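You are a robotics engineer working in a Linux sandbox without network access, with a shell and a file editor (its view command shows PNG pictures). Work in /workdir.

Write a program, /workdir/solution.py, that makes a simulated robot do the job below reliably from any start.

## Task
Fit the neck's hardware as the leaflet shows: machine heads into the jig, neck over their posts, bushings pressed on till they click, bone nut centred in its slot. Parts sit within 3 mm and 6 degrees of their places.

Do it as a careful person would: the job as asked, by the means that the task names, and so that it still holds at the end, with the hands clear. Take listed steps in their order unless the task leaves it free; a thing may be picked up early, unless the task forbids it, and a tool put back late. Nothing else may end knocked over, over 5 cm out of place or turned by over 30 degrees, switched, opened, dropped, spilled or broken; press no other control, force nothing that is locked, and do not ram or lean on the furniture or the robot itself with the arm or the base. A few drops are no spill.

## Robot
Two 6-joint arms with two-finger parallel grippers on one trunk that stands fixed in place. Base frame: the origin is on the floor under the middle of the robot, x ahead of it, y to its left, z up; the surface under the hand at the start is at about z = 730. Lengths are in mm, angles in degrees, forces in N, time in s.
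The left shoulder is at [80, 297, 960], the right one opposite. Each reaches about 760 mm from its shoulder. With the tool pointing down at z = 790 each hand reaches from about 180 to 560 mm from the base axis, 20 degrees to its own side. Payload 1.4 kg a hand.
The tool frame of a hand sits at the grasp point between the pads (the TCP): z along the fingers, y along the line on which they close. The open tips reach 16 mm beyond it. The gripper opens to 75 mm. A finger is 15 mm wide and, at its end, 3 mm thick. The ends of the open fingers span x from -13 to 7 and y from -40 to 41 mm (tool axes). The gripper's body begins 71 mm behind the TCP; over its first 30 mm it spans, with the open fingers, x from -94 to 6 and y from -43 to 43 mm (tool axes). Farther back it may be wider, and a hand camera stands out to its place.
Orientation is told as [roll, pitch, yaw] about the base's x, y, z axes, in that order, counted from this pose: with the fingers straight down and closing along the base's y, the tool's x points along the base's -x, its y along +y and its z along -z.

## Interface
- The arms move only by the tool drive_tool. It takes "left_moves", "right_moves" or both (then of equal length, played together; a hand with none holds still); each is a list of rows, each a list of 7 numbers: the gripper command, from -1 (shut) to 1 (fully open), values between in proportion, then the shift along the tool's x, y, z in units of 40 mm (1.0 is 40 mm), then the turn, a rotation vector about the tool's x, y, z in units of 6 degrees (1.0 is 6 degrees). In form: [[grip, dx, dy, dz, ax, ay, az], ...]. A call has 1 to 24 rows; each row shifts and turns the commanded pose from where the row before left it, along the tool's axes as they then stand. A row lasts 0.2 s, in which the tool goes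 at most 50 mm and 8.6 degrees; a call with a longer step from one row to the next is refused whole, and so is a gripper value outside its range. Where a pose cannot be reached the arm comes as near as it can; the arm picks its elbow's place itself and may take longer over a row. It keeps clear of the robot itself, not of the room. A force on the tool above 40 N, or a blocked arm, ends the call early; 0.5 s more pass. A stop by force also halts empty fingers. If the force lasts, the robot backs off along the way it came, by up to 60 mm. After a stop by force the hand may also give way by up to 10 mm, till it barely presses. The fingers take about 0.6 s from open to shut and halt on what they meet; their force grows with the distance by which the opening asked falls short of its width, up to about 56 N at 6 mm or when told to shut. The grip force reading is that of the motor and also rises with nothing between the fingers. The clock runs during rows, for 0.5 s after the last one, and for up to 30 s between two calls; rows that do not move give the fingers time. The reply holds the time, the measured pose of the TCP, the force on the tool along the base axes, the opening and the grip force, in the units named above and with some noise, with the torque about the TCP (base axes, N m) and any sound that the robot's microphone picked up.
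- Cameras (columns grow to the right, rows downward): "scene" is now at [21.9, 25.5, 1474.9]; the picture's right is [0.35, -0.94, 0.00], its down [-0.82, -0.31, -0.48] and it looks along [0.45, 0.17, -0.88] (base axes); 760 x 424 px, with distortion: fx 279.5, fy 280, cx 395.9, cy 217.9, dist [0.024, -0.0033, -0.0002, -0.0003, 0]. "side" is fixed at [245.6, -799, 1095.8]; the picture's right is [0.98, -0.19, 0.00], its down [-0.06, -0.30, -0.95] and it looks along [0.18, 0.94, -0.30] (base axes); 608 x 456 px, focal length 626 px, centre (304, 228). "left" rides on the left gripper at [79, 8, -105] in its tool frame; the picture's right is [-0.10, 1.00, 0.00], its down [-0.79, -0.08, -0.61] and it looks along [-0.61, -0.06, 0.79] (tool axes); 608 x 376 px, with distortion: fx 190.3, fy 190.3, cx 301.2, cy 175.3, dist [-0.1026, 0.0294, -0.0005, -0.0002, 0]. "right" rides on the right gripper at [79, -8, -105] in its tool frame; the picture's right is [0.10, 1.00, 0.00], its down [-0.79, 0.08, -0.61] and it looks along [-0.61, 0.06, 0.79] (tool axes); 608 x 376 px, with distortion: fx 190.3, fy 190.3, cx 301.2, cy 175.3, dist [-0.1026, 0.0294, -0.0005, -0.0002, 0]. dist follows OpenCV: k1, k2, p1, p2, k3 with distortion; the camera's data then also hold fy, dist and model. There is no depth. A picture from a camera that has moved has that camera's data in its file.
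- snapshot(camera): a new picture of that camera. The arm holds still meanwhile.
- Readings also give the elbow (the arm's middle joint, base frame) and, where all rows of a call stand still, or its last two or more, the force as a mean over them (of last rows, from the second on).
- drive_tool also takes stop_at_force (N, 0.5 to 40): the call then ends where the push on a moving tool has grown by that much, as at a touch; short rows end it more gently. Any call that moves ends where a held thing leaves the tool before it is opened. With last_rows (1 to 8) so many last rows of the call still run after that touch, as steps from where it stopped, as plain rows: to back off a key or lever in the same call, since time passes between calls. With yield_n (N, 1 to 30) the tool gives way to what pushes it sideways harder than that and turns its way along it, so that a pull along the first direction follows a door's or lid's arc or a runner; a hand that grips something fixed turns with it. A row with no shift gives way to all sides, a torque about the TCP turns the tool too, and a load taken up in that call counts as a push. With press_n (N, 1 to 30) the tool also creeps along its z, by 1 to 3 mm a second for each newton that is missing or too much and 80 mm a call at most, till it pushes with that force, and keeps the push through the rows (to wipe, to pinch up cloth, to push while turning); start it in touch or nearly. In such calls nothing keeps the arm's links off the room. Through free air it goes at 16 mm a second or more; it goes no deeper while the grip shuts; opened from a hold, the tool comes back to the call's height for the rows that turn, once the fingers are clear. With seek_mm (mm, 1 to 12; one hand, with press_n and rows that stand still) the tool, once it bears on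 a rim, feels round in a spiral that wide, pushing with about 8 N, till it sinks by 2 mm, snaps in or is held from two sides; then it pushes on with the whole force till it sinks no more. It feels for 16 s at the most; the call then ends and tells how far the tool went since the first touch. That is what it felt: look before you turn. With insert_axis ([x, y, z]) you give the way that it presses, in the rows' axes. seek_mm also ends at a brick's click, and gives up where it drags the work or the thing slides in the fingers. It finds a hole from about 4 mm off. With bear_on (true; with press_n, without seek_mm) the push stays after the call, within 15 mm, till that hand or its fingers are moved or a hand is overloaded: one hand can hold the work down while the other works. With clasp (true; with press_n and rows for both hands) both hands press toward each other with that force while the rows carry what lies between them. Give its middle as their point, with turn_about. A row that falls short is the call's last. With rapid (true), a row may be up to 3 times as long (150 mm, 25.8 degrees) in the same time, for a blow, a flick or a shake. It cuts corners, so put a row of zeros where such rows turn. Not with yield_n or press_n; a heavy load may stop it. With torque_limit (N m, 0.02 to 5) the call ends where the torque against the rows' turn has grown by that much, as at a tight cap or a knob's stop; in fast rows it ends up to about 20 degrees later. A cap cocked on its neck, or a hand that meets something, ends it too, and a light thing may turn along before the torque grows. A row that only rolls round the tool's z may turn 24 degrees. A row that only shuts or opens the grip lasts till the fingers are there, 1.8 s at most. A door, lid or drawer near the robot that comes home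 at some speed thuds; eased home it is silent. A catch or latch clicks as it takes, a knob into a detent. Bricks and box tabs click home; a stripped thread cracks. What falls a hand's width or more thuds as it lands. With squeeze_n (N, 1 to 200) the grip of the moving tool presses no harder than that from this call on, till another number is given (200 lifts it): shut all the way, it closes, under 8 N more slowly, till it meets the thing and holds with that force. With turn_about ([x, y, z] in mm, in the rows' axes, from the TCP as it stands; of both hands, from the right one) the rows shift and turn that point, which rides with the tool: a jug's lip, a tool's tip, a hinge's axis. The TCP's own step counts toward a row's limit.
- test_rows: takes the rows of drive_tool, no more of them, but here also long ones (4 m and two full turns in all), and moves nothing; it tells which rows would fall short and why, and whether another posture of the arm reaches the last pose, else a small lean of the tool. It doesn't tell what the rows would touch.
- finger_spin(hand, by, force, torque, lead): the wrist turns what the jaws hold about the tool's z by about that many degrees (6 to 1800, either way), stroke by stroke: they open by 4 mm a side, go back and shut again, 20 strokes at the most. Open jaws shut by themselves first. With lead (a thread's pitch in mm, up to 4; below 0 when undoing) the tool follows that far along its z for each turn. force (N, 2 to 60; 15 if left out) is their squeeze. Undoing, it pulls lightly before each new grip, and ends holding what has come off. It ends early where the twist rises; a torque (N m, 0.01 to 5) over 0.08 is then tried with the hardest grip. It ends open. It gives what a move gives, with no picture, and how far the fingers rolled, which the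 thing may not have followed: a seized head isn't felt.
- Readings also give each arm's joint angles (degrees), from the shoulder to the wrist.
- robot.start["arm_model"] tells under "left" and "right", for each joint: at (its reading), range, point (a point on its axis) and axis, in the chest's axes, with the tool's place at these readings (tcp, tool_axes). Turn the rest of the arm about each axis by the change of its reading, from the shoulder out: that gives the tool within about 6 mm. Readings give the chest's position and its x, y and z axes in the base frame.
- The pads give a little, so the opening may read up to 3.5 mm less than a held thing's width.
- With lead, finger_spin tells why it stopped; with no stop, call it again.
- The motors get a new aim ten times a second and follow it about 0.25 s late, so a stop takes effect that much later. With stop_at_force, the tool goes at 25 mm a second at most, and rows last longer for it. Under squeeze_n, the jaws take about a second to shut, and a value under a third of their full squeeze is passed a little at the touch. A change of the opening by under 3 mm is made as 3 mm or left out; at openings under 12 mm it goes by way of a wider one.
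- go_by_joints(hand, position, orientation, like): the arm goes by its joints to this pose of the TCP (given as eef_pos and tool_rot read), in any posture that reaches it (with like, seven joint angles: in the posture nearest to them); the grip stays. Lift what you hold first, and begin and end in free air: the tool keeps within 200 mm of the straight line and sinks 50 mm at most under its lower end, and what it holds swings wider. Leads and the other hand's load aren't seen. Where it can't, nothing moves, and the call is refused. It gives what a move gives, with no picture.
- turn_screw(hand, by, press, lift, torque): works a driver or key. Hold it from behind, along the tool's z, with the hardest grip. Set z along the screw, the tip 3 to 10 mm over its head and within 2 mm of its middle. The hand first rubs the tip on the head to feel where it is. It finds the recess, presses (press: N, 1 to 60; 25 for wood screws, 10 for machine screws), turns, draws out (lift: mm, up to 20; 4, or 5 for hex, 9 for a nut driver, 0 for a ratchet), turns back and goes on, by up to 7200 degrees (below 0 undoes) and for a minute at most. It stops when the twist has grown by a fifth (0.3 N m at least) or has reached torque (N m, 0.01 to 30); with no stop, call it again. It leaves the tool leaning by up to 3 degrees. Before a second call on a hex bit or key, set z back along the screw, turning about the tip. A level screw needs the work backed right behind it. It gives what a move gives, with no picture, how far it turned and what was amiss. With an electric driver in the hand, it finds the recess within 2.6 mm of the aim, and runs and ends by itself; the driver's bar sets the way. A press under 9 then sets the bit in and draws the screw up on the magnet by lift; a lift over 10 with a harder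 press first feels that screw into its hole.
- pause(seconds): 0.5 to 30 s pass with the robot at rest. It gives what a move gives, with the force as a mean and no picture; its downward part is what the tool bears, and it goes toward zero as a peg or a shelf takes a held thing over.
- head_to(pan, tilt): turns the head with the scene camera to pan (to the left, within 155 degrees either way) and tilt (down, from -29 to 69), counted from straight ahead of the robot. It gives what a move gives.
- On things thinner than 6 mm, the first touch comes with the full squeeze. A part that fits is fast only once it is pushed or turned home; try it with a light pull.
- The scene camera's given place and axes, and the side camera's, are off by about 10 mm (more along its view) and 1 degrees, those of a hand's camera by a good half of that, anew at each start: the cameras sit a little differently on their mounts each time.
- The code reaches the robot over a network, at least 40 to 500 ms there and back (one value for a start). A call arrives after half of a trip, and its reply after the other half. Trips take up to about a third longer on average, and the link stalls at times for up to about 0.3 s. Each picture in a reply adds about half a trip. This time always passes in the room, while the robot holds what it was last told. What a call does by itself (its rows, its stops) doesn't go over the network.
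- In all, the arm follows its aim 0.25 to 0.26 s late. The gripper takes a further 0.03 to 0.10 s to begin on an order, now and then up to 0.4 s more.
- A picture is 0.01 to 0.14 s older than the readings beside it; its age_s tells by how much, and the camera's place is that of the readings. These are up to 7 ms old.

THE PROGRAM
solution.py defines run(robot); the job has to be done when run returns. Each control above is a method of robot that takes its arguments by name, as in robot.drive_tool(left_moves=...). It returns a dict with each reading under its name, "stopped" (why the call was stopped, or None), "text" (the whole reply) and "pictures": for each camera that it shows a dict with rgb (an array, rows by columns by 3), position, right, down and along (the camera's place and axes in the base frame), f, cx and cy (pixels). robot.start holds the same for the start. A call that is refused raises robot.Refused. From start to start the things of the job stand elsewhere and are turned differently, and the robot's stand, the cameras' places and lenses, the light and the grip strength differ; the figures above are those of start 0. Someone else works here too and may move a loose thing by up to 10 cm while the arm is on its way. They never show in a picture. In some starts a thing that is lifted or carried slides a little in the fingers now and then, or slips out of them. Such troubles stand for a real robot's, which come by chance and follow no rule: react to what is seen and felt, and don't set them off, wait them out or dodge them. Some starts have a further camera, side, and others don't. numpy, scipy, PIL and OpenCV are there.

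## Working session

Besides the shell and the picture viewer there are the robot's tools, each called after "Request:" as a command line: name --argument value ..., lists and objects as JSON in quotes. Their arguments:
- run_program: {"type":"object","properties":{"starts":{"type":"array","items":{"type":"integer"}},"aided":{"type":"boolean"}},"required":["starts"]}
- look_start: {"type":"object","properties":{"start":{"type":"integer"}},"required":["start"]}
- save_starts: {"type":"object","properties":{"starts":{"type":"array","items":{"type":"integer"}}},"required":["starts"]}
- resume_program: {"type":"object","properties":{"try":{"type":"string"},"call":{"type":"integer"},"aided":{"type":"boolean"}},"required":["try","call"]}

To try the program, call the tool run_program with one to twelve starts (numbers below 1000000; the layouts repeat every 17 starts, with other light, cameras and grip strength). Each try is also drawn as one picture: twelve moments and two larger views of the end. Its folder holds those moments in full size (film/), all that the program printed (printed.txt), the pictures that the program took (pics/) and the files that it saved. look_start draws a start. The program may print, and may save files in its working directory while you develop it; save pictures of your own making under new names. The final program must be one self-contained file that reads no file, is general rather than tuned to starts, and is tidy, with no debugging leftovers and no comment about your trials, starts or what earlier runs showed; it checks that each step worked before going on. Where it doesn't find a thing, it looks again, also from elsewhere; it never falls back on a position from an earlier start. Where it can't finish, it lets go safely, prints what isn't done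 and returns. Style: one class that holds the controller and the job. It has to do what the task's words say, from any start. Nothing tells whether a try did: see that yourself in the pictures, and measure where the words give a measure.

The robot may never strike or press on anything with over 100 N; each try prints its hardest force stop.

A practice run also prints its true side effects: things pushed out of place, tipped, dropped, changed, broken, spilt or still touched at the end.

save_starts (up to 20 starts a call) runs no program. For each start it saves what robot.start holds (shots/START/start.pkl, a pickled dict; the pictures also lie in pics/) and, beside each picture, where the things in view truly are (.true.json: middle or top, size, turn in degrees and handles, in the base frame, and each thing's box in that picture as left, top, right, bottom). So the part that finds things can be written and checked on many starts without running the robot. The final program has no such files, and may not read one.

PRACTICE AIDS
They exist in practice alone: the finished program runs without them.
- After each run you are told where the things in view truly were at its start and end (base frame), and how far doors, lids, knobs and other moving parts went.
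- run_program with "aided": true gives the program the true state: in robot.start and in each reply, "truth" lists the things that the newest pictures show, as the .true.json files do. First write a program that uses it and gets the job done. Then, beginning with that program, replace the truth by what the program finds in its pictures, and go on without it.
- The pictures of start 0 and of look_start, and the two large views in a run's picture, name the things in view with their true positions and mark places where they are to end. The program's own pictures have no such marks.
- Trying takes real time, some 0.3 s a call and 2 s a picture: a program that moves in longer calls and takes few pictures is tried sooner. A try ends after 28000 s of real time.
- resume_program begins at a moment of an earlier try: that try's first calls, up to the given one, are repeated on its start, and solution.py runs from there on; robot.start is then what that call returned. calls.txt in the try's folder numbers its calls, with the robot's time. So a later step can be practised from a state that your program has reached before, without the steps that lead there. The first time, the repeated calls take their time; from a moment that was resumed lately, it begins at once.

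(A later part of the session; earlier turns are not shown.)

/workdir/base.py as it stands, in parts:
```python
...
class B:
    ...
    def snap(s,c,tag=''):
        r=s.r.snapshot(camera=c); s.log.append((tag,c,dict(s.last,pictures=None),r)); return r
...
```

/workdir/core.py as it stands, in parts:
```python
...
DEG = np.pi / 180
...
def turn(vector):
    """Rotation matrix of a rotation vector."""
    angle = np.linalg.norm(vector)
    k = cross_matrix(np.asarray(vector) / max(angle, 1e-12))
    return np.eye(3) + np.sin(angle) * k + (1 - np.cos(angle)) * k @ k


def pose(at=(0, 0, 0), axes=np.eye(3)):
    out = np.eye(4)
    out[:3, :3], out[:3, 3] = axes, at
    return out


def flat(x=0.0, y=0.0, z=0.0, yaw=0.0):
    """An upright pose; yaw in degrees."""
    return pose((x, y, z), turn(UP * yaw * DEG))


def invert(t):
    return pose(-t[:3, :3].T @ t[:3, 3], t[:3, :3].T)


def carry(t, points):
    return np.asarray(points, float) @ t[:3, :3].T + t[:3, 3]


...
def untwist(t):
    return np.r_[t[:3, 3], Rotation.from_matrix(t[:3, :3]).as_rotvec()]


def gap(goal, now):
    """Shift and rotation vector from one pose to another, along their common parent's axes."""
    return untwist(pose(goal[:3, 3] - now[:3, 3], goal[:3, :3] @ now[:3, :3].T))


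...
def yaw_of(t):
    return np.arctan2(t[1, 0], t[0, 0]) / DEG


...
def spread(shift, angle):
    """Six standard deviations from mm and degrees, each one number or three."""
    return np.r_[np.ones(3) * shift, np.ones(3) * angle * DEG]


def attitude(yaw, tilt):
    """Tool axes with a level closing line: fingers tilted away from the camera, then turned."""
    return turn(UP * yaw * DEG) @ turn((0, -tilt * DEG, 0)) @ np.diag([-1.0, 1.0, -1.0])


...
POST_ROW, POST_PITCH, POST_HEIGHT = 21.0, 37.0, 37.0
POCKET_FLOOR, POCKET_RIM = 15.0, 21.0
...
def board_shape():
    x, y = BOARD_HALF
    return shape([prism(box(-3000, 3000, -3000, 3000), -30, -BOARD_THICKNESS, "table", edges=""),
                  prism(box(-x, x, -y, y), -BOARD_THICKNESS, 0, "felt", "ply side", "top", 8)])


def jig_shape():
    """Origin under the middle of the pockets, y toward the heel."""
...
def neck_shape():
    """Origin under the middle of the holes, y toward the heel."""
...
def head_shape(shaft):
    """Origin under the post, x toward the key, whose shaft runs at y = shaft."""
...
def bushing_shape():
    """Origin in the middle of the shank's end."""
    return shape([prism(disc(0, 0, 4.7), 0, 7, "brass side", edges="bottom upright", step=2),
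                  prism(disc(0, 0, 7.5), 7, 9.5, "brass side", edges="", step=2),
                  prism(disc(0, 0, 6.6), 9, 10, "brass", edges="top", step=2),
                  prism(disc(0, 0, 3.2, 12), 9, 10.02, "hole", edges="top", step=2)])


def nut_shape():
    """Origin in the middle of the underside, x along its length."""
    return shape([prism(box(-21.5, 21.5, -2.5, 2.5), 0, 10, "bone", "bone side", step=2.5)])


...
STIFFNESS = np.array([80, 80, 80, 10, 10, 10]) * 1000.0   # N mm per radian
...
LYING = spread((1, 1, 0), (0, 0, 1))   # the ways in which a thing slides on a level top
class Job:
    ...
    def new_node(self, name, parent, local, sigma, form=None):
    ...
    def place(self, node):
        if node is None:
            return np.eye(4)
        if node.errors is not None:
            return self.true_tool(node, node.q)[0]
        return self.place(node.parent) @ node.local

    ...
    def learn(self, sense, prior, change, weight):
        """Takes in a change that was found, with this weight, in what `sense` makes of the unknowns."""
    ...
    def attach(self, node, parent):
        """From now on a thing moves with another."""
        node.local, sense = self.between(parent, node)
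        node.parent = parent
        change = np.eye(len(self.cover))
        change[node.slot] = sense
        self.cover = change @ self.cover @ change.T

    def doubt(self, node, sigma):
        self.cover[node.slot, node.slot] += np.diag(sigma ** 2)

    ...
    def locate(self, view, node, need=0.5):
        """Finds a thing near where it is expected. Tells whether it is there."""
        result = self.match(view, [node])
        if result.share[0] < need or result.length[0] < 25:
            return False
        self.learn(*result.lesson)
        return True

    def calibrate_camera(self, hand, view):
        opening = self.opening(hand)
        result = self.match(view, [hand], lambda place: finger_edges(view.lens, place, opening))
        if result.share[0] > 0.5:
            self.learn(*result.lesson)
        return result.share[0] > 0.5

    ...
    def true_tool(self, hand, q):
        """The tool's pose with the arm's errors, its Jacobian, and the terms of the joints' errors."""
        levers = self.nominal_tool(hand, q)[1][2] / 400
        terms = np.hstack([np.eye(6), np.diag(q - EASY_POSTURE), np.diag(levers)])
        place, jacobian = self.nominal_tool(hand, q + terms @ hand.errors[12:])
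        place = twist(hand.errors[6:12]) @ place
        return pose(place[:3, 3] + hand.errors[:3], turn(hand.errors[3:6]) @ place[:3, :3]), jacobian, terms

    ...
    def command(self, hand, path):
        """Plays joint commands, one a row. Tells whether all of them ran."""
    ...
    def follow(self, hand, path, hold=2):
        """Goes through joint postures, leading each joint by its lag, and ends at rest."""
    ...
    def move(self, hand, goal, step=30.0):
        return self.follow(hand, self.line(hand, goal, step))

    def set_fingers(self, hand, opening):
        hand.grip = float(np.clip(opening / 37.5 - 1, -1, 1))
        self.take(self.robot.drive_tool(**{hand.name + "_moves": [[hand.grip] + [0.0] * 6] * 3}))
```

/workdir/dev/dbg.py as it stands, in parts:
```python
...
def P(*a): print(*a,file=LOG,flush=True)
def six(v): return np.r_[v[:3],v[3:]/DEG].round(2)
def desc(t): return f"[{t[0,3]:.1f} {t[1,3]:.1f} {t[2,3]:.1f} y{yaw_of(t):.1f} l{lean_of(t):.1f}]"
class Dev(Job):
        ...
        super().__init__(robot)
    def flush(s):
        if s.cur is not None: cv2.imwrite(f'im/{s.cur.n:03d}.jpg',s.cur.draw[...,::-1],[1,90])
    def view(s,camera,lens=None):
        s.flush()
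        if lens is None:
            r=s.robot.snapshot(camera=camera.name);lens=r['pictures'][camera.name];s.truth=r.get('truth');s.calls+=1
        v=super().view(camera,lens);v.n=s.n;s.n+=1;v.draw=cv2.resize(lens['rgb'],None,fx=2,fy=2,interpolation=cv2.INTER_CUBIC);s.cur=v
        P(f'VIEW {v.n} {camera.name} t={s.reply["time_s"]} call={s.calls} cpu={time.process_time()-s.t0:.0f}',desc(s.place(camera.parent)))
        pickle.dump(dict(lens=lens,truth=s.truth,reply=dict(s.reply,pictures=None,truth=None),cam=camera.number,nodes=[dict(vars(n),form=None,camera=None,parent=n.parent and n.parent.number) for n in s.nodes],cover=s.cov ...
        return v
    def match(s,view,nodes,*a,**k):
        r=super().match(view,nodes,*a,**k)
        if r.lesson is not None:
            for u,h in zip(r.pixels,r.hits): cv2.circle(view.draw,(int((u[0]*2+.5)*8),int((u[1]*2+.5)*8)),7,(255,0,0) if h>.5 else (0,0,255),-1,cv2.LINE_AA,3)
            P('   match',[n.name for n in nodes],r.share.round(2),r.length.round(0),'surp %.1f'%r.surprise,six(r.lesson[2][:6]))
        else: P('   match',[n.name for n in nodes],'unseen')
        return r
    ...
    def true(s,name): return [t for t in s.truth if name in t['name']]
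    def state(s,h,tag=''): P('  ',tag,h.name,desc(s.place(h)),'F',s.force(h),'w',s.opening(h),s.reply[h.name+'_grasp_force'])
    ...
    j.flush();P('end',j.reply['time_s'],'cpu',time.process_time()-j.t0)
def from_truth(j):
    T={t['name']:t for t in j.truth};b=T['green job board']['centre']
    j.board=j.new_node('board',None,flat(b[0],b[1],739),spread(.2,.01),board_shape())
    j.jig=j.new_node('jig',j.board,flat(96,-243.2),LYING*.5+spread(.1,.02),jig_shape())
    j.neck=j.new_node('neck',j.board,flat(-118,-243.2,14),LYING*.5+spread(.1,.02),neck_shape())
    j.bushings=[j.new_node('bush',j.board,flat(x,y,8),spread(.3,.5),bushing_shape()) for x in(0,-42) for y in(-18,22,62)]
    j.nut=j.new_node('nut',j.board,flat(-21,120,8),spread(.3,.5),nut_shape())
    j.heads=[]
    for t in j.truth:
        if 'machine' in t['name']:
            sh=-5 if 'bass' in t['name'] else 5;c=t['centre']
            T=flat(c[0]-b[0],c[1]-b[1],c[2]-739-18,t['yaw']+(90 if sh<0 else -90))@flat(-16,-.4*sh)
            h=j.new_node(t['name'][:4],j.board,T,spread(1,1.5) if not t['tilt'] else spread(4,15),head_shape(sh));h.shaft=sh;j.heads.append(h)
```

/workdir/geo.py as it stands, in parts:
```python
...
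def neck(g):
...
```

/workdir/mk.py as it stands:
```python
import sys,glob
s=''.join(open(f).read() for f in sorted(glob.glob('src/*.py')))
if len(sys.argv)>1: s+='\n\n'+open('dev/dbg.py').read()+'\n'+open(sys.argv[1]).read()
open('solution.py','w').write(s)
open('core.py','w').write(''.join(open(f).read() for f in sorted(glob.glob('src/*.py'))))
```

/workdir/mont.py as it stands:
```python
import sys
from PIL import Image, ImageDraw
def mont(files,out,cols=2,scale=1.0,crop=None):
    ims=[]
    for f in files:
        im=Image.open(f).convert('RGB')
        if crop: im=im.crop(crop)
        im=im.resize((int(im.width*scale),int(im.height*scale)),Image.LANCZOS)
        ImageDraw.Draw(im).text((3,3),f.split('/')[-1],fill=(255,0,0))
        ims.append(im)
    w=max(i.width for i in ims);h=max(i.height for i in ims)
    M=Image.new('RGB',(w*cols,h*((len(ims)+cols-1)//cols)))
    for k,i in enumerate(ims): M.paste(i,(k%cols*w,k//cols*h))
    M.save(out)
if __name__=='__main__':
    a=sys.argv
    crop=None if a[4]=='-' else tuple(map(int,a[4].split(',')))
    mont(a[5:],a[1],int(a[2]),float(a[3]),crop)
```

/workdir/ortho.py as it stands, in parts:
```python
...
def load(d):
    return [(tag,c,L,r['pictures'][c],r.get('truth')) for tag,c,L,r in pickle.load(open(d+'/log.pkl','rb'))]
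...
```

```bash
cd /workdir && grep -E "HEAD|off|down|err|!!" runs/011_start0/log.txt | cut -c1-150 | sed -n 15,80p; python mont.py v/m.png 3 1.0 408,100,808,400 runs/011_start0/im/0{04,06,07,11,12,15,41,42,43}.jpg
```

```text
   err [ 0.38  0.51  0.17 -0.1  -0.09  0.4 ]
   err [-0.81 -0.53 -2.55 -0.16 -0.02  0.27]
   off [-4.81  2.4  43.62  0.19 -0.25 -0.71]
   off [ 0.89  3.87 12.36  0.84 -0.58 -0.07]
   off [-0.04  1.75  8.59  0.53 -0.24 -0.03]
   off [ 0.94  0.7   7.27  0.24 -0.65  0.09]
   down right [466.7 -95.4 792.8 y-166.9 l165.9] F [-1.1  0.1  2.5] w 4.5 55.7
   off [ 0.53  0.37 -0.34 -0.04 -0.49 -0.07]
   down2 right [467.0 -94.7 792.6 y-166.8 l165.7] F [1.5 0.1 5.5] w 4.5 56.2
   off [ 0.3   0.22 -0.51 -0.23 -0.62 -0.02]
   off [-0.04  0.09 -0.24  0.17 -1.93 -0.33]
   off [ 0.15  0.06 -0.49  0.37 -2.72 -0.28]
HEAD bass [-40.1 -229.1 0.0 y4.0 l0.0]
   err [ 0.64  1.44  2.15  0.34 -0.3   0.01]
   err [-0.98  0.05 -1.67 -0.05  0.21  0.11]
   off [-0.88  1.   44.57  0.12 -0.3   0.32]
   off [-0.99  1.21 13.99  0.26 -0.14  0.12]
   off [-1.36  0.97  7.78  0.26  0.13  0.21]
   off [ 0.75  1.54 11.64  0.47 -0.05  0.26]
   down right [509.8 -129.0 794.3 y-164.4 l161.0] F [-1.3 -0.1  2. ] w 4.7 56.3
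   off [-0.25  0.58  3.77  0.5  -0.12 -0.04]
   down2 right [510.1 -130.5 790.0 y-164.5 l161.2] F [-2.   0.1  4.9] w 4.7 56.2
   off [-0.53 -0.18 -0.3   0.47  0.24 -0.17]
   off [-0.68  0.03 -0.11  0.59 -0.48  0.77]
   off [-0.54  0.06 -0.2   0.4  -0.4   0.52]
HEAD bass [-40.1 -335.6 0.0 y2.0 l0.0]
   err [ 0.28  0.04  1.96  0.17 -0.33  0.2 ]
   err [-0.67 -0.54 -1.4  -0.05  0.21 -0.13]
   off [-1.09 -2.06 44.95  0.06 -0.01 -0.46]
   off [ 0.26 -1.79 11.96 -0.14  0.19 -0.07]
   off [ 1.18 -1.17  9.43  0.25 -0.14  0.02]
   off [-0.04 -0.19  9.31  0.11  0.04  0.24]
   down right [509.1 -94.2 793.7 y-164.1 l155.7] F [-1.9  0.7  2.1] w 4.7 56.4
   off [-0.44 -0.1   3.82  0.79 -0.14 -0.07]
   down2 right [508.9 -93.3 790.0 y-163.8 l155.8] F [-2.6 -0.8  4.1] w 4.7 55.7
   off [-0.63 -0.   -0.01  0.28 -0.23 -0.26]
   off [-0.72  0.02  0.1   0.28 -0.84 -0.17]
   off [-0.61  0.22 -0.04  0.41 -0.63  0.16]
```

View /workdir/v/m.png

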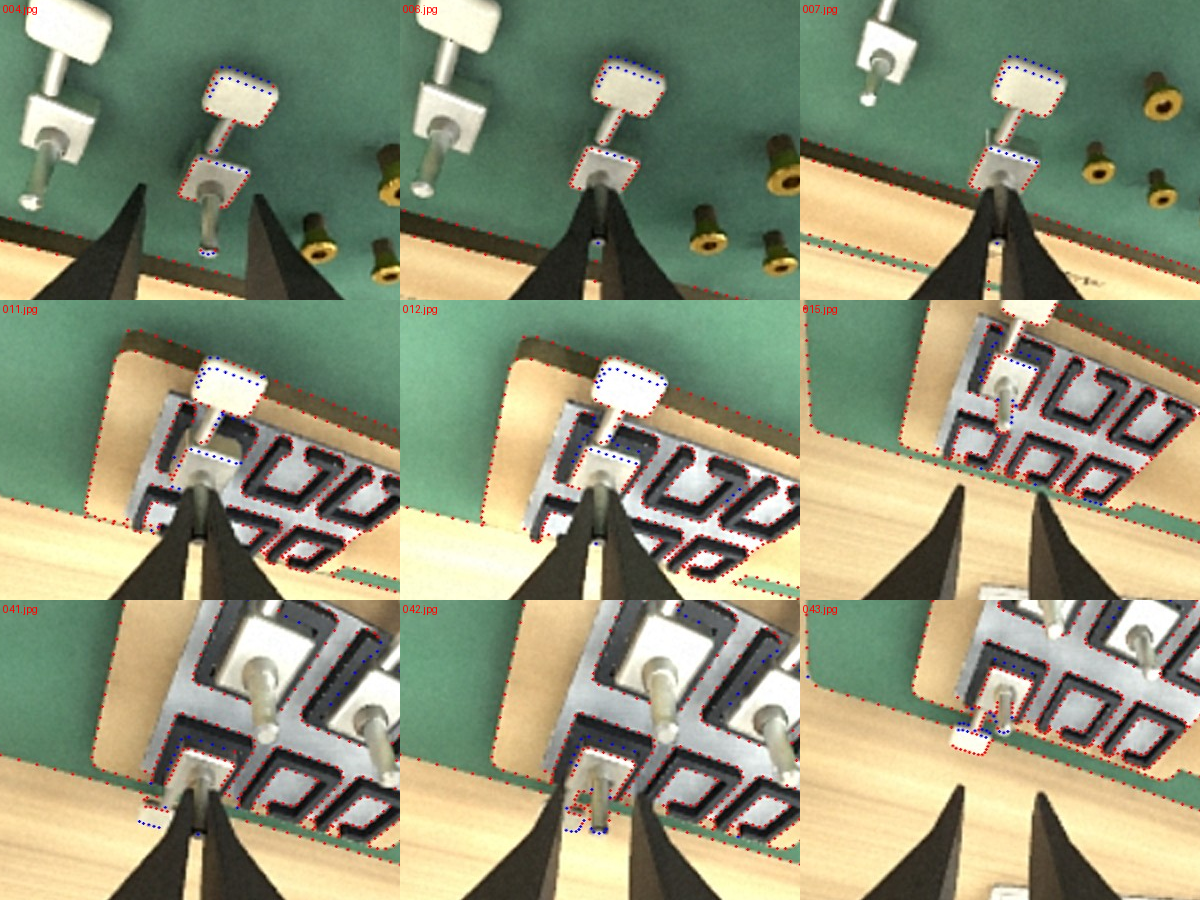

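```bash
cd /workdir && python - <<'E'
s=open('dev/dbg.py').read()
i=s.index('def from_truth')
s=s[:i]+'''def from_truth(j,board=None):
    T={t['name']:t for t in j.truth};b=board or T['green job board']['centre']
    j.board=j.new_node('board',None,flat(b[0],b[1],739),spread(.2,.01),board_shape())
    j.jig=j.new_node('jig',j.board,flat(96,-243.2),LYING*.5+spread(.1,.02),jig_shape())
    j.neck=j.new_node('neck',j.board,flat(-118,-243.2,14),LYING*.5+spread(.1,.02),neck_shape())
    j.bushings=[j.new_node('bush',j.board,flat(x,y,8),spread(.3,.5),bushing_shape()) for x in(0,-42) for y in(-18,22,62)]
    j.nut=j.new_node('nut',j.board,flat(-21,120,8),spread(.3,.5),nut_shape())
    j.heads=[]
    for t in j.truth:
        if 'machine' in t['name']:
            sh=-5 if 'bass' in t['name'] else 5;c=t['centre']
            T=flat(c[0]-b[0],c[1]-b[1],c[2]-739-18,t['yaw']+(90 if sh<0 else -90))@flat(-16,-.4*sh)
            h=j.new_node(t['name'][:4],j.board,T,spread(1,1.5) if not t['tilt'] else spread(4,15),head_shape(sh));h.shaft=sh;j.heads.append(h)
def seat_of(sh,k): return flat(POST_ROW*-np.sign(sh),k*POST_PITCH,POCKET_FLOOR,0 if sh<0 else 180)
def tru(j,name): return [(q['centre'],q['yaw'],q['tilt'],q['foot_top_z']) for q in j.true(name)]
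'''
open('dev/dbg.py','w').write(s)
E
tail -3 runs/011_start0/calls.txt | cut -c1-200
cat > dev/x3.py <<'E'
def script(j):
    j.truth=[];from_truth(j,(394,150));L,R=j.hands
    j.heads=[j.new_node('head',j.jig,seat_of(sh,k),spread(.2,.3),head_shape(sh)) for sh in(5,-5) for k in(-1,0)]
    j.set_fingers(R,75)
    def look(h,*more):
        v=j.view(h.camera);r=j.match(v,[j.board,j.jig,j.neck])
        if r.lesson is not None: j.learn(*r.lesson)
        P('    neck',desc(j.place(j.neck)),six(untwist(invert(j.place(j.jig)@flat(0,0,26))@j.place(j.neck))),tru(j,'neck'),tru(j,'jig'))
        return v
    N=j.place(j.neck)
    j.move(R,pose(carry(N,[40,-20,110]),attitude(30,0)))
    for hand in j.hands: j.calibrate_camera(hand,j.view(hand.camera))
    look(R)
    for t in (22,0):
        A=turn((0,-t*DEG,0))@attitude(-90,0)
        def g(up): return pose(carry(j.place(j.neck),[0,245,13])-A[:,2]*(6+up),A)
        j.move(L,g(110));look(L);j.move(L,g(35),15);look(L);j.move(L,g(0),5);look(L);P('   err',six(gap(g(0),j.place(L))))
        j.attach(j.neck,L);j.set_fingers(L,0);j.state(L,'shut');j.doubt(j.neck,spread(1,(.3,5,.5)));look(L);look(R)
        j.move(L,flat(0,0,25)@j.place(L),5);j.state(L,'lift');j.doubt(j.neck,spread(1,(2,5,.5)));look(L);look(R);P('  inhand',six(untwist(invert(flat(0,245,13))@invert(j.neck.local)@invert(pose((0,0,0),A)))))
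        if t:
            j.move(L,N@flat(0,0,-2)@invert(j.neck.local),5);j.state(L,'down');j.attach(j.neck,j.board);j.set_fingers(L,75);j.doubt(j.neck,spread(1,(1,5,.5)));look(L);j.move(L,g(60),10);look(R)
    def goal(up): return j.place(j.jig)@flat(0,0,26+up)@invert(j.neck.local)
    j.move(R,pose(carry(j.place(j.jig),[-20,-60,160]),attitude(45,0)))
    j.move(L,flat(0,0,45)@j.place(L),10);j.move(L,goal(50),15);j.state(L);look(L);look(R)
    for up in (33,33,30,18,8,-3):
        j.move(L,goal(up),3);j.state(L,up);j.doubt(j.neck,spread(.1,.1));look(R);look(L)
    j.attach(j.neck,j.jig);j.set_fingers(L,75);j.doubt(j.neck,spread(1,.5));look(R);look(L)
    j.move(L,flat(0,0,80)@j.place(L),10);look(R)
E
python mk.py dev/x3.py
```

```text
118 165.4 s snapshot
119 168.4 s drive_tool
120 168.6 s snapshot
```

Request:
resume_program --try "011_start0" --call 120 --aided true

```text
start 0: the program crashed; ended at 169 s after 0 calls; force stops 0; side effects: none; picture: runs/012_start0/film.png
truly, at the start (base frame, mm): maple guitar neck middle [276.0, 147.0, 765.0], turned -90.0 degrees; treble machine head middle [370.0, 77.0, 757.0], turned -86.0 degrees; treble machine head middle [370.0, 26.0, 757.0], turned -95.0 degrees; treble machine head middle [302.0, -215.0, 757.0], turned -4.0 degrees; bass machine head middle [370.0, -80.0, 757.0], turned -86.0 degrees; bass machine head middle [363.0, -249.0, 750.0], turned 171.0 degrees; bass machine head middle [370.0, -187.0, 757.0], turned -88.0 degrees; bone string nut middle [373.0, 270.0, 752.0], turned -90.0 degrees; brass bushing middle [352.0, 212.0, 752.0], turned 90.0 degrees; brass bushing middle [352.0, 172.0, 752.0], turned 90.0 degrees; brass bushing middle [352.0, 132.0, 752.0], turned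 90.0 degrees; brass bushing middle [394.0, 212.0, 752.0], turned 90.0 degrees; brass bushing middle [394.0, 172.0, 752.0], turned 90.0 degrees; brass bushing middle [394.0, 132.0, 752.0], turned 90.0 degrees; green job board middle [394.0, 150.0, 741.0], turned -90.0 degrees; headstock jig middle [490.0, 156.0, 758.0], turned -90.0 degrees
truly, at the end (base frame, mm): maple guitar neck middle [276.0, 147.0, 765.0], turned -90.0 degrees; treble machine head middle [454.0, -132.0, 772.0], turned -90.0 degrees; treble machine head middle [453.0, -95.0, 772.0], turned -91.0 degrees; treble machine head middle [302.0, -215.0, 757.0], turned -4.0 degrees; bass machine head middle [527.0, -132.0, 772.0], turned -91.0 degrees; bass machine head middle [362.0, -249.0, 750.0], turned 171.0 degrees; bass machine head middle [528.0, -95.0, 772.0], turned -90.0 degrees; bone string nut middle [373.0, 270.0, 752.0], turned -90.0 degrees; brass bushing middle [352.0, 212.0, 752.0], turned 90.0 degrees; brass bushing middle [352.0, 172.0, 752.0], turned 90.0 degrees; brass bushing middle [352.0, 132.0, 752.0], turned 90.0 degrees; brass bushing middle [394.0, 212.0, 752.0], turned 90.0 degrees; brass bushing middle [394.0, 172.0, 752.0], turned 90.0 degrees; brass bushing middle [394.0, 132.0, 752.0], turned 90.0 degrees; green job board middle [394.0, 150.0, 741.0], turned -90.0 degrees; headstock jig middle [490.0, 156.0, 758.0], turned -90.0 degrees
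Traceback (most recent call last):
  File "solution.py", line 766, in run
    j=Dev(robot)
  File "solution.py", line 740, in __init__
    super().__init__(robot)
    ~~~~~~~~~~~~~~~~^^^^^^^
  File "solution.py", line 422, in __init__
    self.left, self.right = self.hands = [self.new_hand(name) for name in ("left", "right")]
                                          ~~~~~~~~~~~~~^^^^^^
  File "solution.py", line 450, in new_hand
    mount = invert(hand.aim) @ camera_pose(start["pictures"][name])
                                           ~~~~~~~~~~~~~~~~~^^^^^^
KeyError: 'left'
```

```bash
cd /workdir && ls runs/011_start0/im | tail -2 && python - <<'E'
s=open('dev/dbg.py').read()
s=s.replace("""        pickle.dump(dict(lens=lens,truth=s.truth,reply=dict(s.reply,pictures=None,truth=None),cam=camera.number,nodes=[dict(vars(n),form=None,camera=None,parent=n.parent and n.parent.number) for n in s.nodes],cover=s.cover.astype('f4')),open(f'im/{v.n:03d}.pkl','wb'))
""","""        pickle.dump(dict(lens=lens,cam=camera.number,state=s.snap()),open(f'im/{v.n:03d}.pkl','wb'))
""")
s=s.replace("    def flush(s):","""    def snap(s): return dict({k:v for k,v in vars(s).items() if k not in('robot','cur','t0')},reply=dict(s.reply,pictures=None,truth=None))
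    def flush(s):""")
s=s.replace("""    j=Dev(robot)
""","""    if 'RESUME' in globals():
        j=Dev.__new__(Dev);vars(j).update(pickle.load(open('/workdir/runs/'+RESUME,'rb'))['state']);j.robot=robot;j.cur=None;j.t0=time.process_time();os.makedirs('im',exist_ok=True)
    else: j=Dev(robot)
""")
open('dev/dbg.py','w').write(s)
# convert the old dump
import pickle,numpy as np
from core import *
d=pickle.load(open('runs/011_start0/im/057.pkl','rb'))
N=[SimpleNamespace(**n) for n in d['nodes']]
F=dict(board=board_shape(),jig=jig_shape(),neck=neck_shape(),bush=bushing_shape(),nut=nut_shape(),treb=head_shape(5),bass=head_shape(-5))
for n in N:
    n.parent=None if n.parent is None else N[n.parent];n.form=F.get(n.name)
    if n.errors is not None: n.camera=N[n.number+1]
g=lambda k:[n for n in N if n.name==k]
st=dict(nodes=N,things=[n for n in N if n.form],cover=d['cover'].astype(float),reply=d['reply'],left=N[0],right=N[2],hands=[N[0],N[2]],n=0,calls=120,truth=d['truth'],board=g('board')[0],jig=g('jig')[0],neck=g('neck')[0],bushings=g('bush'),nut=g('nut')[0],heads=g('treb')+g('bass'))
w,v=np.linalg.eigh(st['cover']);print(w.min());st['cover']=(v*np.maximum(w,1e-12))@v.T
pickle.dump(dict(state=st),open('runs/011_start0/end.pkl','wb'))
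s=open('dev/x3.py').read().split('\n')
s[1]="    L,R=j.hands";del s[2]
open('dev/x3.py','w').write("RESUME='011_start0/end.pkl'\n"+'\n'.join(s))
E
python mk.py dev/x3.py
```

```text
057.jpg
057.pkl
1.1910337115131569e-08
```

Request:
resume_program --try "011_start0" --call 120 --aided true

```text
start 0: the program ran to its end; ended at 254 s after 62 calls; force stops 0; side effects: none; picture: runs/013_start0/film.png
truly, at the start (base frame, mm): maple guitar neck middle [276.0, 147.0, 765.0], turned -90.0 degrees; treble machine head middle [370.0, 77.0, 757.0], turned -86.0 degrees; treble machine head middle [370.0, 26.0, 757.0], turned -95.0 degrees; treble machine head middle [302.0, -215.0, 757.0], turned -4.0 degrees; bass machine head middle [370.0, -80.0, 757.0], turned -86.0 degrees; bass machine head middle [363.0, -249.0, 750.0], turned 171.0 degrees; bass machine head middle [370.0, -187.0, 757.0], turned -88.0 degrees; bone string nut middle [373.0, 270.0, 752.0], turned -90.0 degrees; brass bushing middle [352.0, 212.0, 752.0], turned 90.0 degrees; brass bushing middle [352.0, 172.0, 752.0], turned 90.0 degrees; brass bushing middle [352.0, 132.0, 752.0], turned 90.0 degrees; brass bushing middle [394.0, 212.0, 752.0], turned 90.0 degrees; brass bushing middle [394.0, 172.0, 752.0], turned 90.0 degrees; brass bushing middle [394.0, 132.0, 752.0], turned 90.0 degrees; green job board middle [394.0, 150.0, 741.0], turned -90.0 degrees; headstock jig middle [490.0, 156.0, 758.0], turned -90.0 degrees
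truly, at the end (base frame, mm): maple guitar neck middle [489.0, 148.0, 777.0], turned -90.0 degrees; treble machine head middle [453.0, -132.0, 772.0], turned -89.0 degrees; treble machine head middle [453.0, -95.0, 772.0], turned -90.0 degrees; treble machine head middle [302.0, -215.0, 757.0], turned -4.0 degrees; bass machine head middle [527.0, -132.0, 772.0], turned -91.0 degrees; bass machine head middle [359.0, -246.0, 748.0], turned 170.0 degrees; bass machine head middle [527.0, -95.0, 772.0], turned -90.0 degrees; bone string nut middle [373.0, 270.0, 752.0], turned -90.0 degrees; brass bushing middle [352.0, 212.0, 752.0], turned 90.0 degrees; brass bushing middle [352.0, 172.0, 752.0], turned 90.0 degrees; brass bushing middle [352.0, 132.0, 752.0], turned 90.0 degrees; brass bushing middle [394.0, 212.0, 752.0], turned 90.0 degrees; brass bushing middle [394.0, 172.0, 752.0], turned 90.0 degrees; brass bushing middle [394.0, 132.0, 752.0], turned 90.0 degrees; headstock jig middle [490.0, 156.0, 758.0], turned -90.0 degrees; green job board middle [394.0, 150.0, 741.0], turned -90.0 degrees
```

```bash
cd /workdir && cut -c1-220 runs/013_start0/log.txt | grep -v -e "^VIEW" | sed -e 's/\[(\[490.0, 156.0, 758.0\], -90.0, 0, \[739.0, 777.0\])\]/J/' | head -120
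```

```text
   match ['left'] [1.] [278.] surp 0.2 [ 0.    0.02 -0.05 -0.01  0.05  0.02]
   match ['right'] [0.97] [281.] surp 0.5 [ 0.05  0.04  0.11  0.01 -0.08  0.01]
   match ['board', 'jig', 'neck'] [0.94 0.93 0.72] [ 621.  570. 1155.] surp 2.8 [-1.78 -0.08 -0.4   0.03  0.08  0.07]
    neck [275.7 -92.8 753.0 y-0.3 l0.0] [-214.33    0.51  -12.01   -0.01   -0.02   -0.39] [([276.0, 147.0, 765.0], -90.0, 0, [753.0, 778.0])] J
   match ['board', 'jig', 'neck'] [0.98 0.99 0.87] [209. 614. 573.] surp 1.8 [ -8.98 -13.91  -0.83  -3.19   0.25   1.27]
    neck [275.7 -92.8 753.0 y-0.3 l0.0] [-214.32    0.51  -12.04   -0.01   -0.02   -0.37] [([276.0, 147.0, 765.0], -90.0, 0, [753.0, 778.0])] J
   !! None ["left hand out of reach, approached as far as the arm can: row 4 (row 4: the arm would meet the robot's body; short by 5.0 mm and 0.0 degrees)"]
   match ['board', 'jig', 'neck'] [1.   1.   0.88] [187. 660. 615.] surp 2.2 [-1.43  2.89 -1.52  0.2   0.23  0.18]
    neck [275.7 -92.8 753.0 y-0.3 l0.0] [-214.32    0.51  -12.06   -0.02   -0.02   -0.36] [([276.0, 147.0, 765.0], -90.0, 0, [753.0, 778.0])] J
   !! None ["left hand out of reach, approached as far as the arm can: row 1 (row 1: the arm would meet the robot's body; short by 14.0 mm and 2.0 degrees)"]
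   match ['board', 'jig', 'neck'] [1.   1.   0.88] [190. 670. 615.] surp 3.8 [ 0.87 -1.35  0.8  -0.19 -0.13 -0.03]
    neck [275.7 -92.8 753.0 y-0.3 l0.0] [-214.31    0.51  -12.08   -0.02   -0.02   -0.36] [([276.0, 147.0, 765.0], -90.0, 0, [753.0, 778.0])] J
   err [ 27.16  -7.75 -67.21  -2.66  -0.83   1.13]
   shut left [247.7 160.2 838.6 y89.0 l158.7] F [ 0.1 -0.1  1.4] w 0.0 42.9
   match ['board', 'jig', 'neck'] [0.99 0.97 0.93] [232. 915. 403.] surp 1.7 [ 0.19 -0.19  0.01 -0.1   0.04  0.01]
    neck [276.2 -92.8 752.5 y-0.2 l0.3] [-213.82    0.47  -12.61   -0.01    0.3    -0.21] [([276.0, 147.0, 765.0], -90.0, 0, [753.0, 778.0])] J
   match ['board', 'jig', 'neck'] [0.93 0.95 0.76] [ 567.  582. 1130.] surp 2.9 [ 0.33 -0.1  -0.02  0.01 -0.02 -0.06]
    neck [275.9 -92.7 753.1 y-0.1 l0.3] [-214.17    0.62  -12.01   -0.08    0.26   -0.2 ] [([276.0, 147.0, 765.0], -90.0, 0, [753.0, 778.0])] J
   lift left [246.2 163.1 860.8 y88.9 l158.9] F [ 0.5 -1.1  0.7] w 0.0 43.1
   match ['board', 'jig', 'neck'] [1.   0.98 0.02] [228. 889. 278.] surp 0.9 [ 0.31 -0.12  0.01  0.03  0.06 -0.09]
    neck [274.0 -89.5 773.3 y-0.1 l1.3] [-216.06    3.83    8.18    1.3     0.21   -0.2 ] [([276.0, 147.0, 765.0], -90.0, 0, [753.0, 778.0])] J
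   match ['board', 'jig', 'neck'] [0.93 0.94 0.22] [593. 582. 902.] surp 4.4 [ 0.39 -0.17  0.04  0.   -0.03 -0.04]
    neck [275.1 -90.7 773.0 y0.0 l5.7] [-215.01    2.68    7.97    1.22   -5.59    0.05] [([276.0, 147.0, 765.0], -90.0, 0, [753.0, 778.0])] J
  inhand [-20.65   9.81  71.47   1.91   6.59  -1.2 ]
   down left [255.2 164.4 828.5 y87.8 l165.8] F [ 0.1 -1.  -0.6] w 0.0 43.4
   match ['board', 'jig', 'neck'] [0.96 1.   0.78] [499. 741. 431.] surp 8.2 [ 0.57 -0.22  0.45 -0.07 -0.05 -0.07]
    neck [275.3 -92.8 750.5 y0.0 l1.2] [-214.79    0.57  -14.55    0.63    1.04   -0.05] [([276.0, 147.0, 765.0], -90.0, 0, [753.0, 778.0])] J
   !! None ["left hand out of reach, approached as far as the arm can: row 4 (row 4: the arm would meet the robot's body; short by 3.0 mm and 2.0 degrees)"]
   match ['board', 'jig', 'neck'] [0.93 0.94 0.77] [ 587.  586. 1040.] surp 4.2 [ 0.28 -0.11 -0.02 -0.01  0.02 -0.03]
    neck [275.9 -92.7 752.3 y-0.0 l0.6] [-214.13    0.63  -12.8     0.25    0.5    -0.07] [([276.0, 147.0, 765.0], -90.0, 0, [753.0, 778.0])] J
   match ['board', 'jig', 'neck'] [0.99 0.98 0.66] [566. 746. 780.] surp 1.5 [-1.26 -0.24  0.1  -0.21  0.2  -0.21]
    neck [275.9 -92.8 752.4 y-0.0 l0.5] [-214.18    0.54  -12.63    0.21    0.39   -0.07] [([276.0, 147.0, 765.0], -90.0, 0, [753.0, 778.0])] J
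   match ['board', 'jig', 'neck'] [0.98 0.98 0.71] [425. 820. 637.] surp 1.3 [ 0.15 -0.7   1.56  0.02 -0.15  0.01]
    neck [275.9 -92.8 752.4 y-0.0 l0.4] [-214.19    0.52  -12.66    0.21    0.31   -0.08] [([276.0, 147.0, 765.0], -90.0, 0, [753.0, 778.0])] J
   match ['board', 'jig', 'neck'] [1.   0.87 0.64] [364. 823. 619.] surp 1.1 [-0.03 -0.99  0.55  0.   -0.04 -0.16]
    neck [275.9 -92.8 752.4 y-0.0 l0.3] [-214.2     0.51  -12.67    0.2     0.24   -0.08] [([276.0, 147.0, 765.0], -90.0, 0, [753.0, 778.0])] J
   err [ 1.63 -2.1   0.88 -0.27  0.37 -0.05]
   shut left [275.5 154.4 771.5 y90.2 l179.4] F [ 0.3 -1.2 -0.3] w 46.5 56.2
   match ['board', 'jig', 'neck'] [1.   1.   0.77] [332. 888. 496.] surp 2.5 [ 0.42  0.63  0.08 -0.03  0.02  0.14]
    neck [275.8 -93.1 752.7 y0.1 l1.2] [-214.32    0.21  -12.4     0.08   -1.24   -0.  ] [([275.0, 147.0, 765.0], -90.0, 0, [753.0, 778.0])] J
   match ['board', 'jig', 'neck'] [0.92 0.95 0.84] [477. 586. 870.] surp 2.7 [ 0.16 -0.14 -0.02 -0.01  0.   -0.01]
    neck [275.3 -93.1 753.0 y0.0 l0.3] [-214.83    0.23  -12.07    0.02    0.23   -0.03] [([275.0, 147.0, 765.0], -90.0, 0, [753.0, 778.0])] J
   lift left [274.5 153.5 795.6 y90.0 l178.4] F [ 1.8 -0.4 -6. ] w 46.5 55.6
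   match ['board', 'jig', 'neck'] [0.98 0.99 0.93] [375. 981. 495.] surp 1.7 [-1.11 -0.11 -0.12  0.19  0.14 -0.18]
    neck [276.5 -94.2 780.8 y0.1 l1.7] [-213.64   -0.86   15.78   -0.93   -1.42    0.08] [([276.0, 146.0, 789.0], -90.0, 1, [771.0, 808.0])] J
   match ['board', 'jig', 'neck'] [0.92 0.94 0.84] [473. 584. 936.] surp 2.0 [ 0.1  -0.1   0.    0.   -0.   -0.01]
    neck [276.4 -93.8 781.2 y0.2 l1.1] [-213.77   -0.44   16.16   -0.96   -0.56    0.09] [([276.0, 146.0, 789.0], -90.0, 1, [771.0, 808.0])] J
  inhand [-0.07  2.29  5.35  0.18 -1.01 -0.  ]
    left [484.8 154.9 830.3 y90.3 l179.3] F [-1.4  0.5 -5.6] w 46.5 56.5
   match ['board', 'jig', 'neck'] [0.98 0.91 0.69] [459.  37. 500.] surp 0.8 [ 1.33  0.42  0.65  0.14 -0.21  0.  ]
    neck [484.9 -92.8 813.6 y0.3 l0.8] [-5.28  0.39 48.62 -0.66  0.53  0.22] [([484.0, 147.0, 823.0], -90.0, 1, [806.0, 839.0])] J
   match ['board', 'jig', 'neck'] [1.   0.75 0.79] [534. 277. 415.] surp 1.2 [ 0.21 -0.64 -0.63 -0.16  0.07 -0.19]
    neck [484.7 -92.7 813.6 y0.2 l0.7] [-5.5   0.46 48.63 -0.63  0.29  0.17] [([484.0, 147.0, 823.0], -90.0, 1, [806.0, 840.0])] J
   33 left [490.6 152.8 813.9 y89.9 l178.5] F [ 1.4 -0.5 -5. ] w 46.5 55.6
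   match ['board', 'jig', 'neck'] [0.99 0.72 0.82] [549. 304. 413.] surp 1.6 [-0.03  0.04  0.   -0.01 -0.   -0.01]
    neck [489.3 -95.3 799.1 y-0.2 l1.1] [-0.86 -2.08 34.13 -0.95 -0.63 -0.3 ] [([490.0, 145.0, 807.0], -90.0, 1, [788.0, 826.0])] J
   match ['board', 'jig', 'neck'] [0.96 0.82 0.66] [446.  53. 484.] surp 2.9 [ 1.25  0.32  0.11  0.07 -0.3  -0.16]
    neck [489.2 -95.2 798.9 y-0.1 l1.1] [-0.98 -2.05 33.91 -1.03 -0.51 -0.12] [([489.0, 145.0, 806.0], -90.0, 1, [788.0, 825.0])] J
   33 left [486.5 153.6 811.9 y90.4 l179.7] F [ 3.1 -0.8 -4.1] w 46.5 56.1
   match ['board', 'jig', 'neck'] [0.99 0.72 0.72] [550. 291. 424.] surp 0.8 [ 0.01 -0.01 -0.02  0.01 -0.    0.  ]
    neck [488.6 -94.1 796.1 y0.4 l0.7] [-1.57 -0.87 31.13 -0.59  0.36  0.39] [([487.0, 146.0, 806.0], -90.0, 1, [789.0, 822.0])] J
   match ['board', 'jig', 'neck'] [0.96 0.84 0.65] [471.  43. 473.] surp 0.9 [-0.31 -0.13  0.13 -0.   -0.    0.03]
    neck [488.7 -94.0 795.9 y0.4 l0.7] [-1.42 -0.81 30.93 -0.59  0.31  0.36] [([487.0, 146.0, 806.0], -90.0, 1, [789.0, 822.0])] J
   30 left [487.3 154.0 811.4 y89.9 l179.7] F [ 1.3  0.8 -4.5] w 46.5 56.6
   match ['board', 'jig', 'neck'] [0.99 0.74 0.81] [553. 276. 341.] surp 1.0 [-0.02  0.02 -0.02 -0.    0.    0.  ]
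    neck [486.4 -93.6 795.5 y-0.2 l0.7] [-3.8  -0.45 30.49 -0.59  0.37 -0.23] [([487.0, 146.0, 806.0], -90.0, 1, [789.0, 822.0])] J
   match ['board', 'jig', 'neck'] [0.97 0.87 0.67] [464.  27. 468.] surp 0.6 [-0.11 -0.02 -0.16 -0.01  0.    0.02]
    neck [486.3 -93.7 795.6 y-0.2 l0.7] [-3.82 -0.48 30.58 -0.59  0.37 -0.23] [([487.0, 146.0, 806.0], -90.0, 1, [789.0, 822.0])] J
   18 left [489.1 152.8 798.7 y90.3 l179.4] F [ 1.4 -0.8 -5.3] w 46.5 55.6
   match ['board', 'jig', 'neck'] [0.98 0.69 0.77] [618. 283. 441.] surp 1.0 [ 0.07  0.01  0.01 -0.01 -0.01  0.  ]
    neck [490.6 -94.6 783.3 y0.3 l0.7] [ 0.46 -1.36 18.32 -0.74  0.04  0.26] [([489.0, 145.0, 793.0], -90.0, 1, [775.0, 810.0])] J
   match ['board', 'jig', 'neck'] [0.96 0.83 0.7 ] [433.  29. 421.] surp 0.7 [-0.1   0.13 -0.05  0.04  0.04  0.02]
    neck [490.6 -94.7 783.5 y0.3 l0.7] [ 0.41 -1.49 18.56 -0.77  0.04  0.25] [([489.0, 145.0, 793.0], -90.0, 1, [775.0, 810.0])] J
   8 left [486.5 155.2 786.3 y90.1 l179.7] F [ 0.2  0.4 -4.8] w 46.5 55.7
   match ['board', 'jig', 'neck'] [0.99 0.7  0.82] [616. 252. 345.] surp 1.3 [ 0.04 -0.01 -0.04 -0.01  0.   -0.01]
    neck [487.5 -92.5 769.0 y0.1 l0.3] [-2.68  0.7   4.04 -0.28  0.21  0.01] [([487.0, 147.0, 780.0], -90.0, 0, [765.0, 795.0])] J
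   match ['board', 'jig', 'neck'] [0.94 0.8  0.67] [447. 177. 486.] surp 1.3 [-0.22  0.01  0.52  0.08  0.14  0.03]
    neck [487.5 -92.5 769.0 y0.1 l0.4] [-2.66  0.68  4.05 -0.37  0.1   0.03] [([487.0, 147.0, 780.0], -90.0, 0, [765.0, 795.0])] J
   -3 left [489.2 154.0 783.0 y90.2 l179.4] F [ 1.7 -0.4 -1.9] w 46.5 55.6
   match ['board', 'jig', 'neck'] [0.99 0.7  0.82] [616. 271. 335.] surp 2.1 [ 0.17  0.   -0.07 -0.   -0.01  0.  ]
    neck [489.8 -92.9 765.5 y0.1 l0.2] [-0.3   0.31  0.5  -0.21 -0.13  0.09] [([489.0, 148.0, 777.0], -90.0, 0, [765.0, 790.0])] J
   match ['board', 'jig', 'neck'] [0.94 0.78 0.64] [424. 182. 470.] surp 1.9 [ 0.53  0.12 -0.57 -0.05 -0.1  -0.09]
    neck [489.7 -92.9 765.6 y0.3 l0.1] [-0.4   0.28  0.65 -0.17 -0.03  0.22] [([489.0, 148.0, 777.0], -90.0, 0, [765.0, 790.0])] J
   match ['board', 'jig', 'neck'] [0.99 0.7  0.83] [616. 271. 334.] surp 1.5 [ 0.12  0.03 -0.05  0.   -0.01  0.  ]
    neck [489.8 -92.7 765.3 y0.1 l0.1] [-0.36  0.5   0.29 -0.03  0.04  0.02] [([489.0, 148.0, 777.0], -90.0, 0, [765.0, 790.0])] J
   match ['board', 'jig', 'neck'] [0.95 0.79 0.56] [427. 263. 578.] surp 1.8 [ 0.17 -0.03 -0.13 -0.02 -0.02 -0.02]
    neck [489.8 -92.7 765.2 y0.3 l0.1] [-0.4   0.49  0.28 -0.07  0.02  0.2 ] [([489.0, 148.0, 777.0], -90.0, 0, [765.0, 790.0])] J
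   match ['board', 'jig', 'neck'] [0.98 0.69 0.83] [619. 271. 336.] surp 1.0 [ 0.08  0.01 -0.04 -0.   -0.01 -0.  ]
    neck [489.8 -92.7 765.1 y0.2 l0.1] [-0.41  0.53  0.15 -0.04  0.03  0.19] [([489.0, 148.0, 777.0], -90.0, 0, [765.0, 790.0])] J
end 253.5 cpu 17.802752512
```

View /workdir/runs/013_start0/film.png

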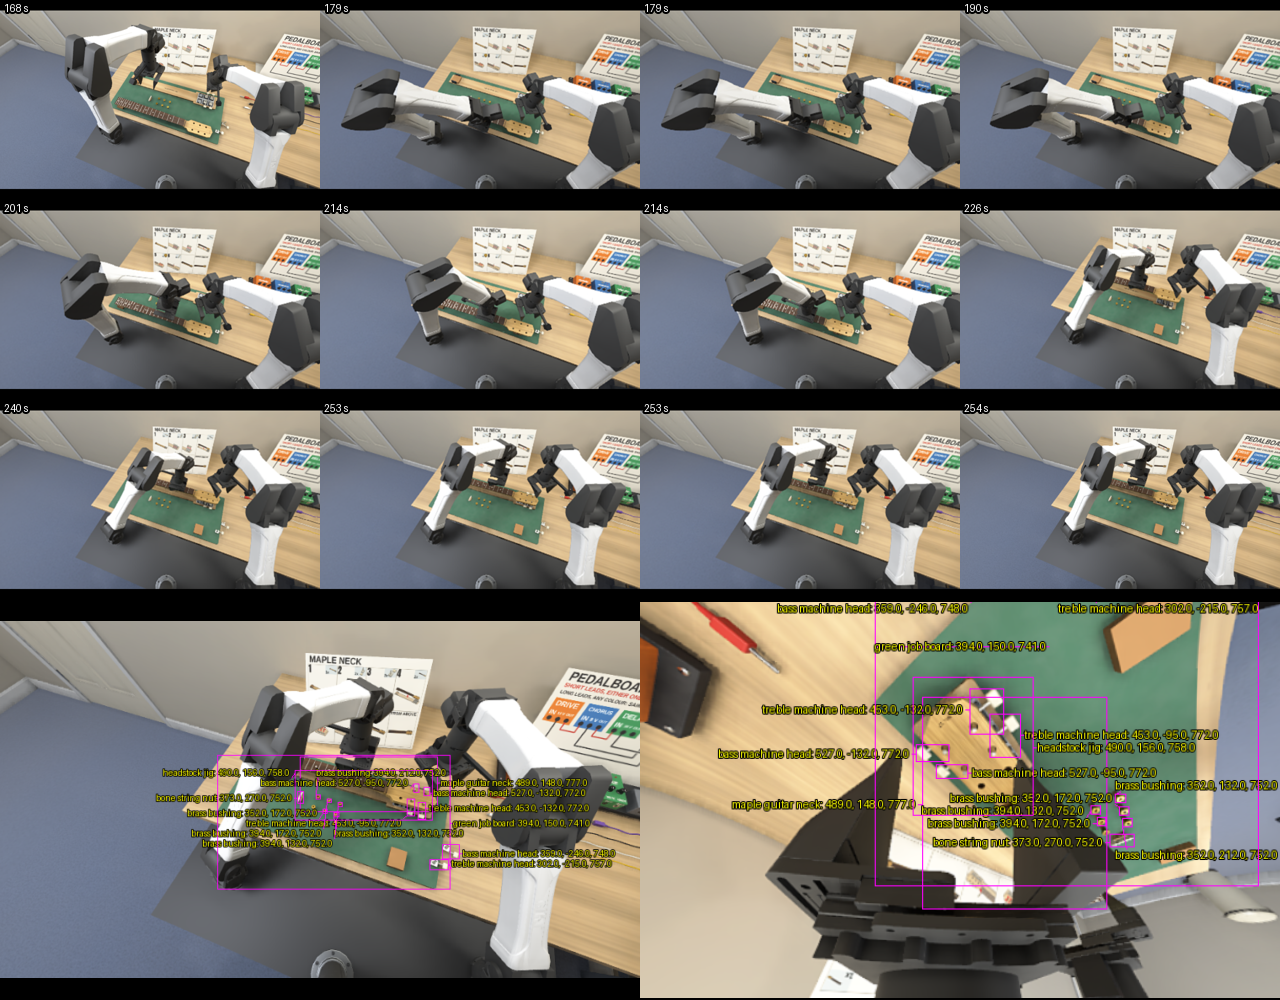

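```bash
cd /workdir && tail -2 runs/013_start0/calls.txt; ls runs/013_start0/im | tail -1; cat > dev/x4.py <<'E'
RESUME='013_start0/im/036.pkl'
def script(j):
    L,R=j.hands;j.n=0
    def look(h,*more):
        v=j.view(h.camera);r=j.match(v,[j.board,j.jig,j.neck])
        if r.lesson is not None: j.learn(*r.lesson)
        for t in more:
            j.locate(v,t,.4)
            c=carry(j.place(t),[0,0,5]);T=sorted(tru(j,t.name),key=lambda q:np.linalg.norm(np.array(q[0])-c))[:1]
            P('     est',c,desc(j.place(t)),'true',T)
        return v
    def press(h,point,forces):
        for f in forces:
            place,J,_=j.true_tool(h,h.q);w=np.r_[0,0,-f,np.cross(place[:3,:3]@point,[0,0,-f])]
            d=J.T@w/STIFFNESS;c=h.q+h.lag.mean(0)+d
            j.command(h,[c]*3);j.state(h,f'press {f} {d/DEG}')
        j.command(h,[h.q+h.lag.mean(0)+d*k for k in(.6,.3,0,0)])
    j.move(L,flat(-100,100,60)@j.place(L))
    h=R
    for b,(x,y),tilt in zip([j.bushings[3],j.bushings[0]],[(-21,-37),(21,0)],[20,28]):
        def grasp(up):
            A=attitude(40,tilt);return pose(carry(j.place(b),[0,0,8.5+up])-A[:,2]*12,A)
        j.set_fingers(h,28)
        j.move(h,grasp(70));look(h,b);j.move(h,grasp(15),10);look(h,b);j.move(h,grasp(0),4);look(h,b);P('   err',six(gap(grasp(0),j.place(h))))
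        j.attach(b,h);j.set_fingers(h,0);j.state(h,'shut');j.doubt(b,spread(.7,2));look(h,b)
        j.move(h,flat(0,0,60)@j.place(h),6);j.doubt(b,spread(.3,1));look(h,b)
        yaw=yaw_of(j.place(b))-20
        def goal(up): return j.place(j.neck)@flat(x,y,7+up,yaw)@invert(b.local)
        def err(): P('   off',six(untwist(invert(j.place(j.neck)@flat(x,y,7))@j.place(b)@flat(0,0,0,-yaw))))
        j.move(h,goal(55));look(h,b);err()
        for up in (28,23,23,12,6,0):
            j.move(h,goal(up),4);j.state(h,up);j.doubt(b,spread(.1,.5));look(h,b);err()
        j.follow(h,[h.q]);j.attach(b,j.neck);j.set_fingers(h,28);j.doubt(b,spread((.5,.5,2),1));look(h,b);err()
        j.move(h,flat(0,0,25)@j.place(h),6);j.set_fingers(h,9);look(h,b);err()
        corner=np.array([5.85,0,16]);A=j.place(h)[:3,:3]
        def over(up): return pose(carry(j.place(b),[0,0,10+up])-A@corner,A)
        for up in (10,10,0):
            j.move(h,over(up),4);j.state(h,up);look(h,b);P('   err',six(gap(over(0),j.place(h))))
        press(h,corner,[5,10,15,20,25,30]);j.doubt(b,spread((.5,.5,3),1));look(h,b);err()
        j.move(h,flat(0,0,60)@j.place(h),6);look(h,b);err()
    j.move(R,flat(-80,-120,60)@j.place(R))
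    h=L;n=j.nut;tilt=25
    def grasp(up):
        A=attitude(0,tilt);return pose(carry(j.place(n),[0,0,7+up])-A[:,2]*14,A)
    j.set_fingers(h,22)
    j.move(h,grasp(70));look(h,n);j.move(h,grasp(15),10);look(h,n);j.move(h,grasp(0),4);look(h,n);P('   err',six(gap(grasp(0),j.place(h))))
    j.attach(n,h);j.set_fingers(h,0);j.state(h,'shut');j.doubt(n,spread(.7,2));look(h,n)
    j.move(h,flat(0,0,70)@j.place(h),6);j.doubt(n,spread(.3,1));look(h,n)
    def goal(up): return j.place(j.neck)@flat(0,92,20+up)@invert(n.local)
    def err(): P('   off',six(untwist(invert(j.place(j.neck)@flat(0,92,20))@j.place(n))))
    j.move(h,goal(45));look(h,n);err()
    for up in (15,9,9,0,-6):
        j.move(h,goal(up),4);j.state(h,up);j.doubt(n,spread(.1,.5));look(h,n);err()
    press(h,n.local[:3,3],[5,10,15,20]);j.doubt(n,spread(1,1));look(h,n);err()
    j.attach(n,j.neck);j.set_fingers(h,22);j.doubt(n,spread(1,1));look(h,n);err()
    j.move(h,flat(0,0,50)@j.place(h),6);look(h,n);err()
E
python mk.py dev/x4.py
```

```text
181 253.5 s drive_tool
182 253.7 s snapshot
035.pkl
```

```bash
cd /workdir && sed -i 's/036.pkl/035.pkl/' dev/x4.py && python mk.py dev/x4.py
```

```text
(no output)
```

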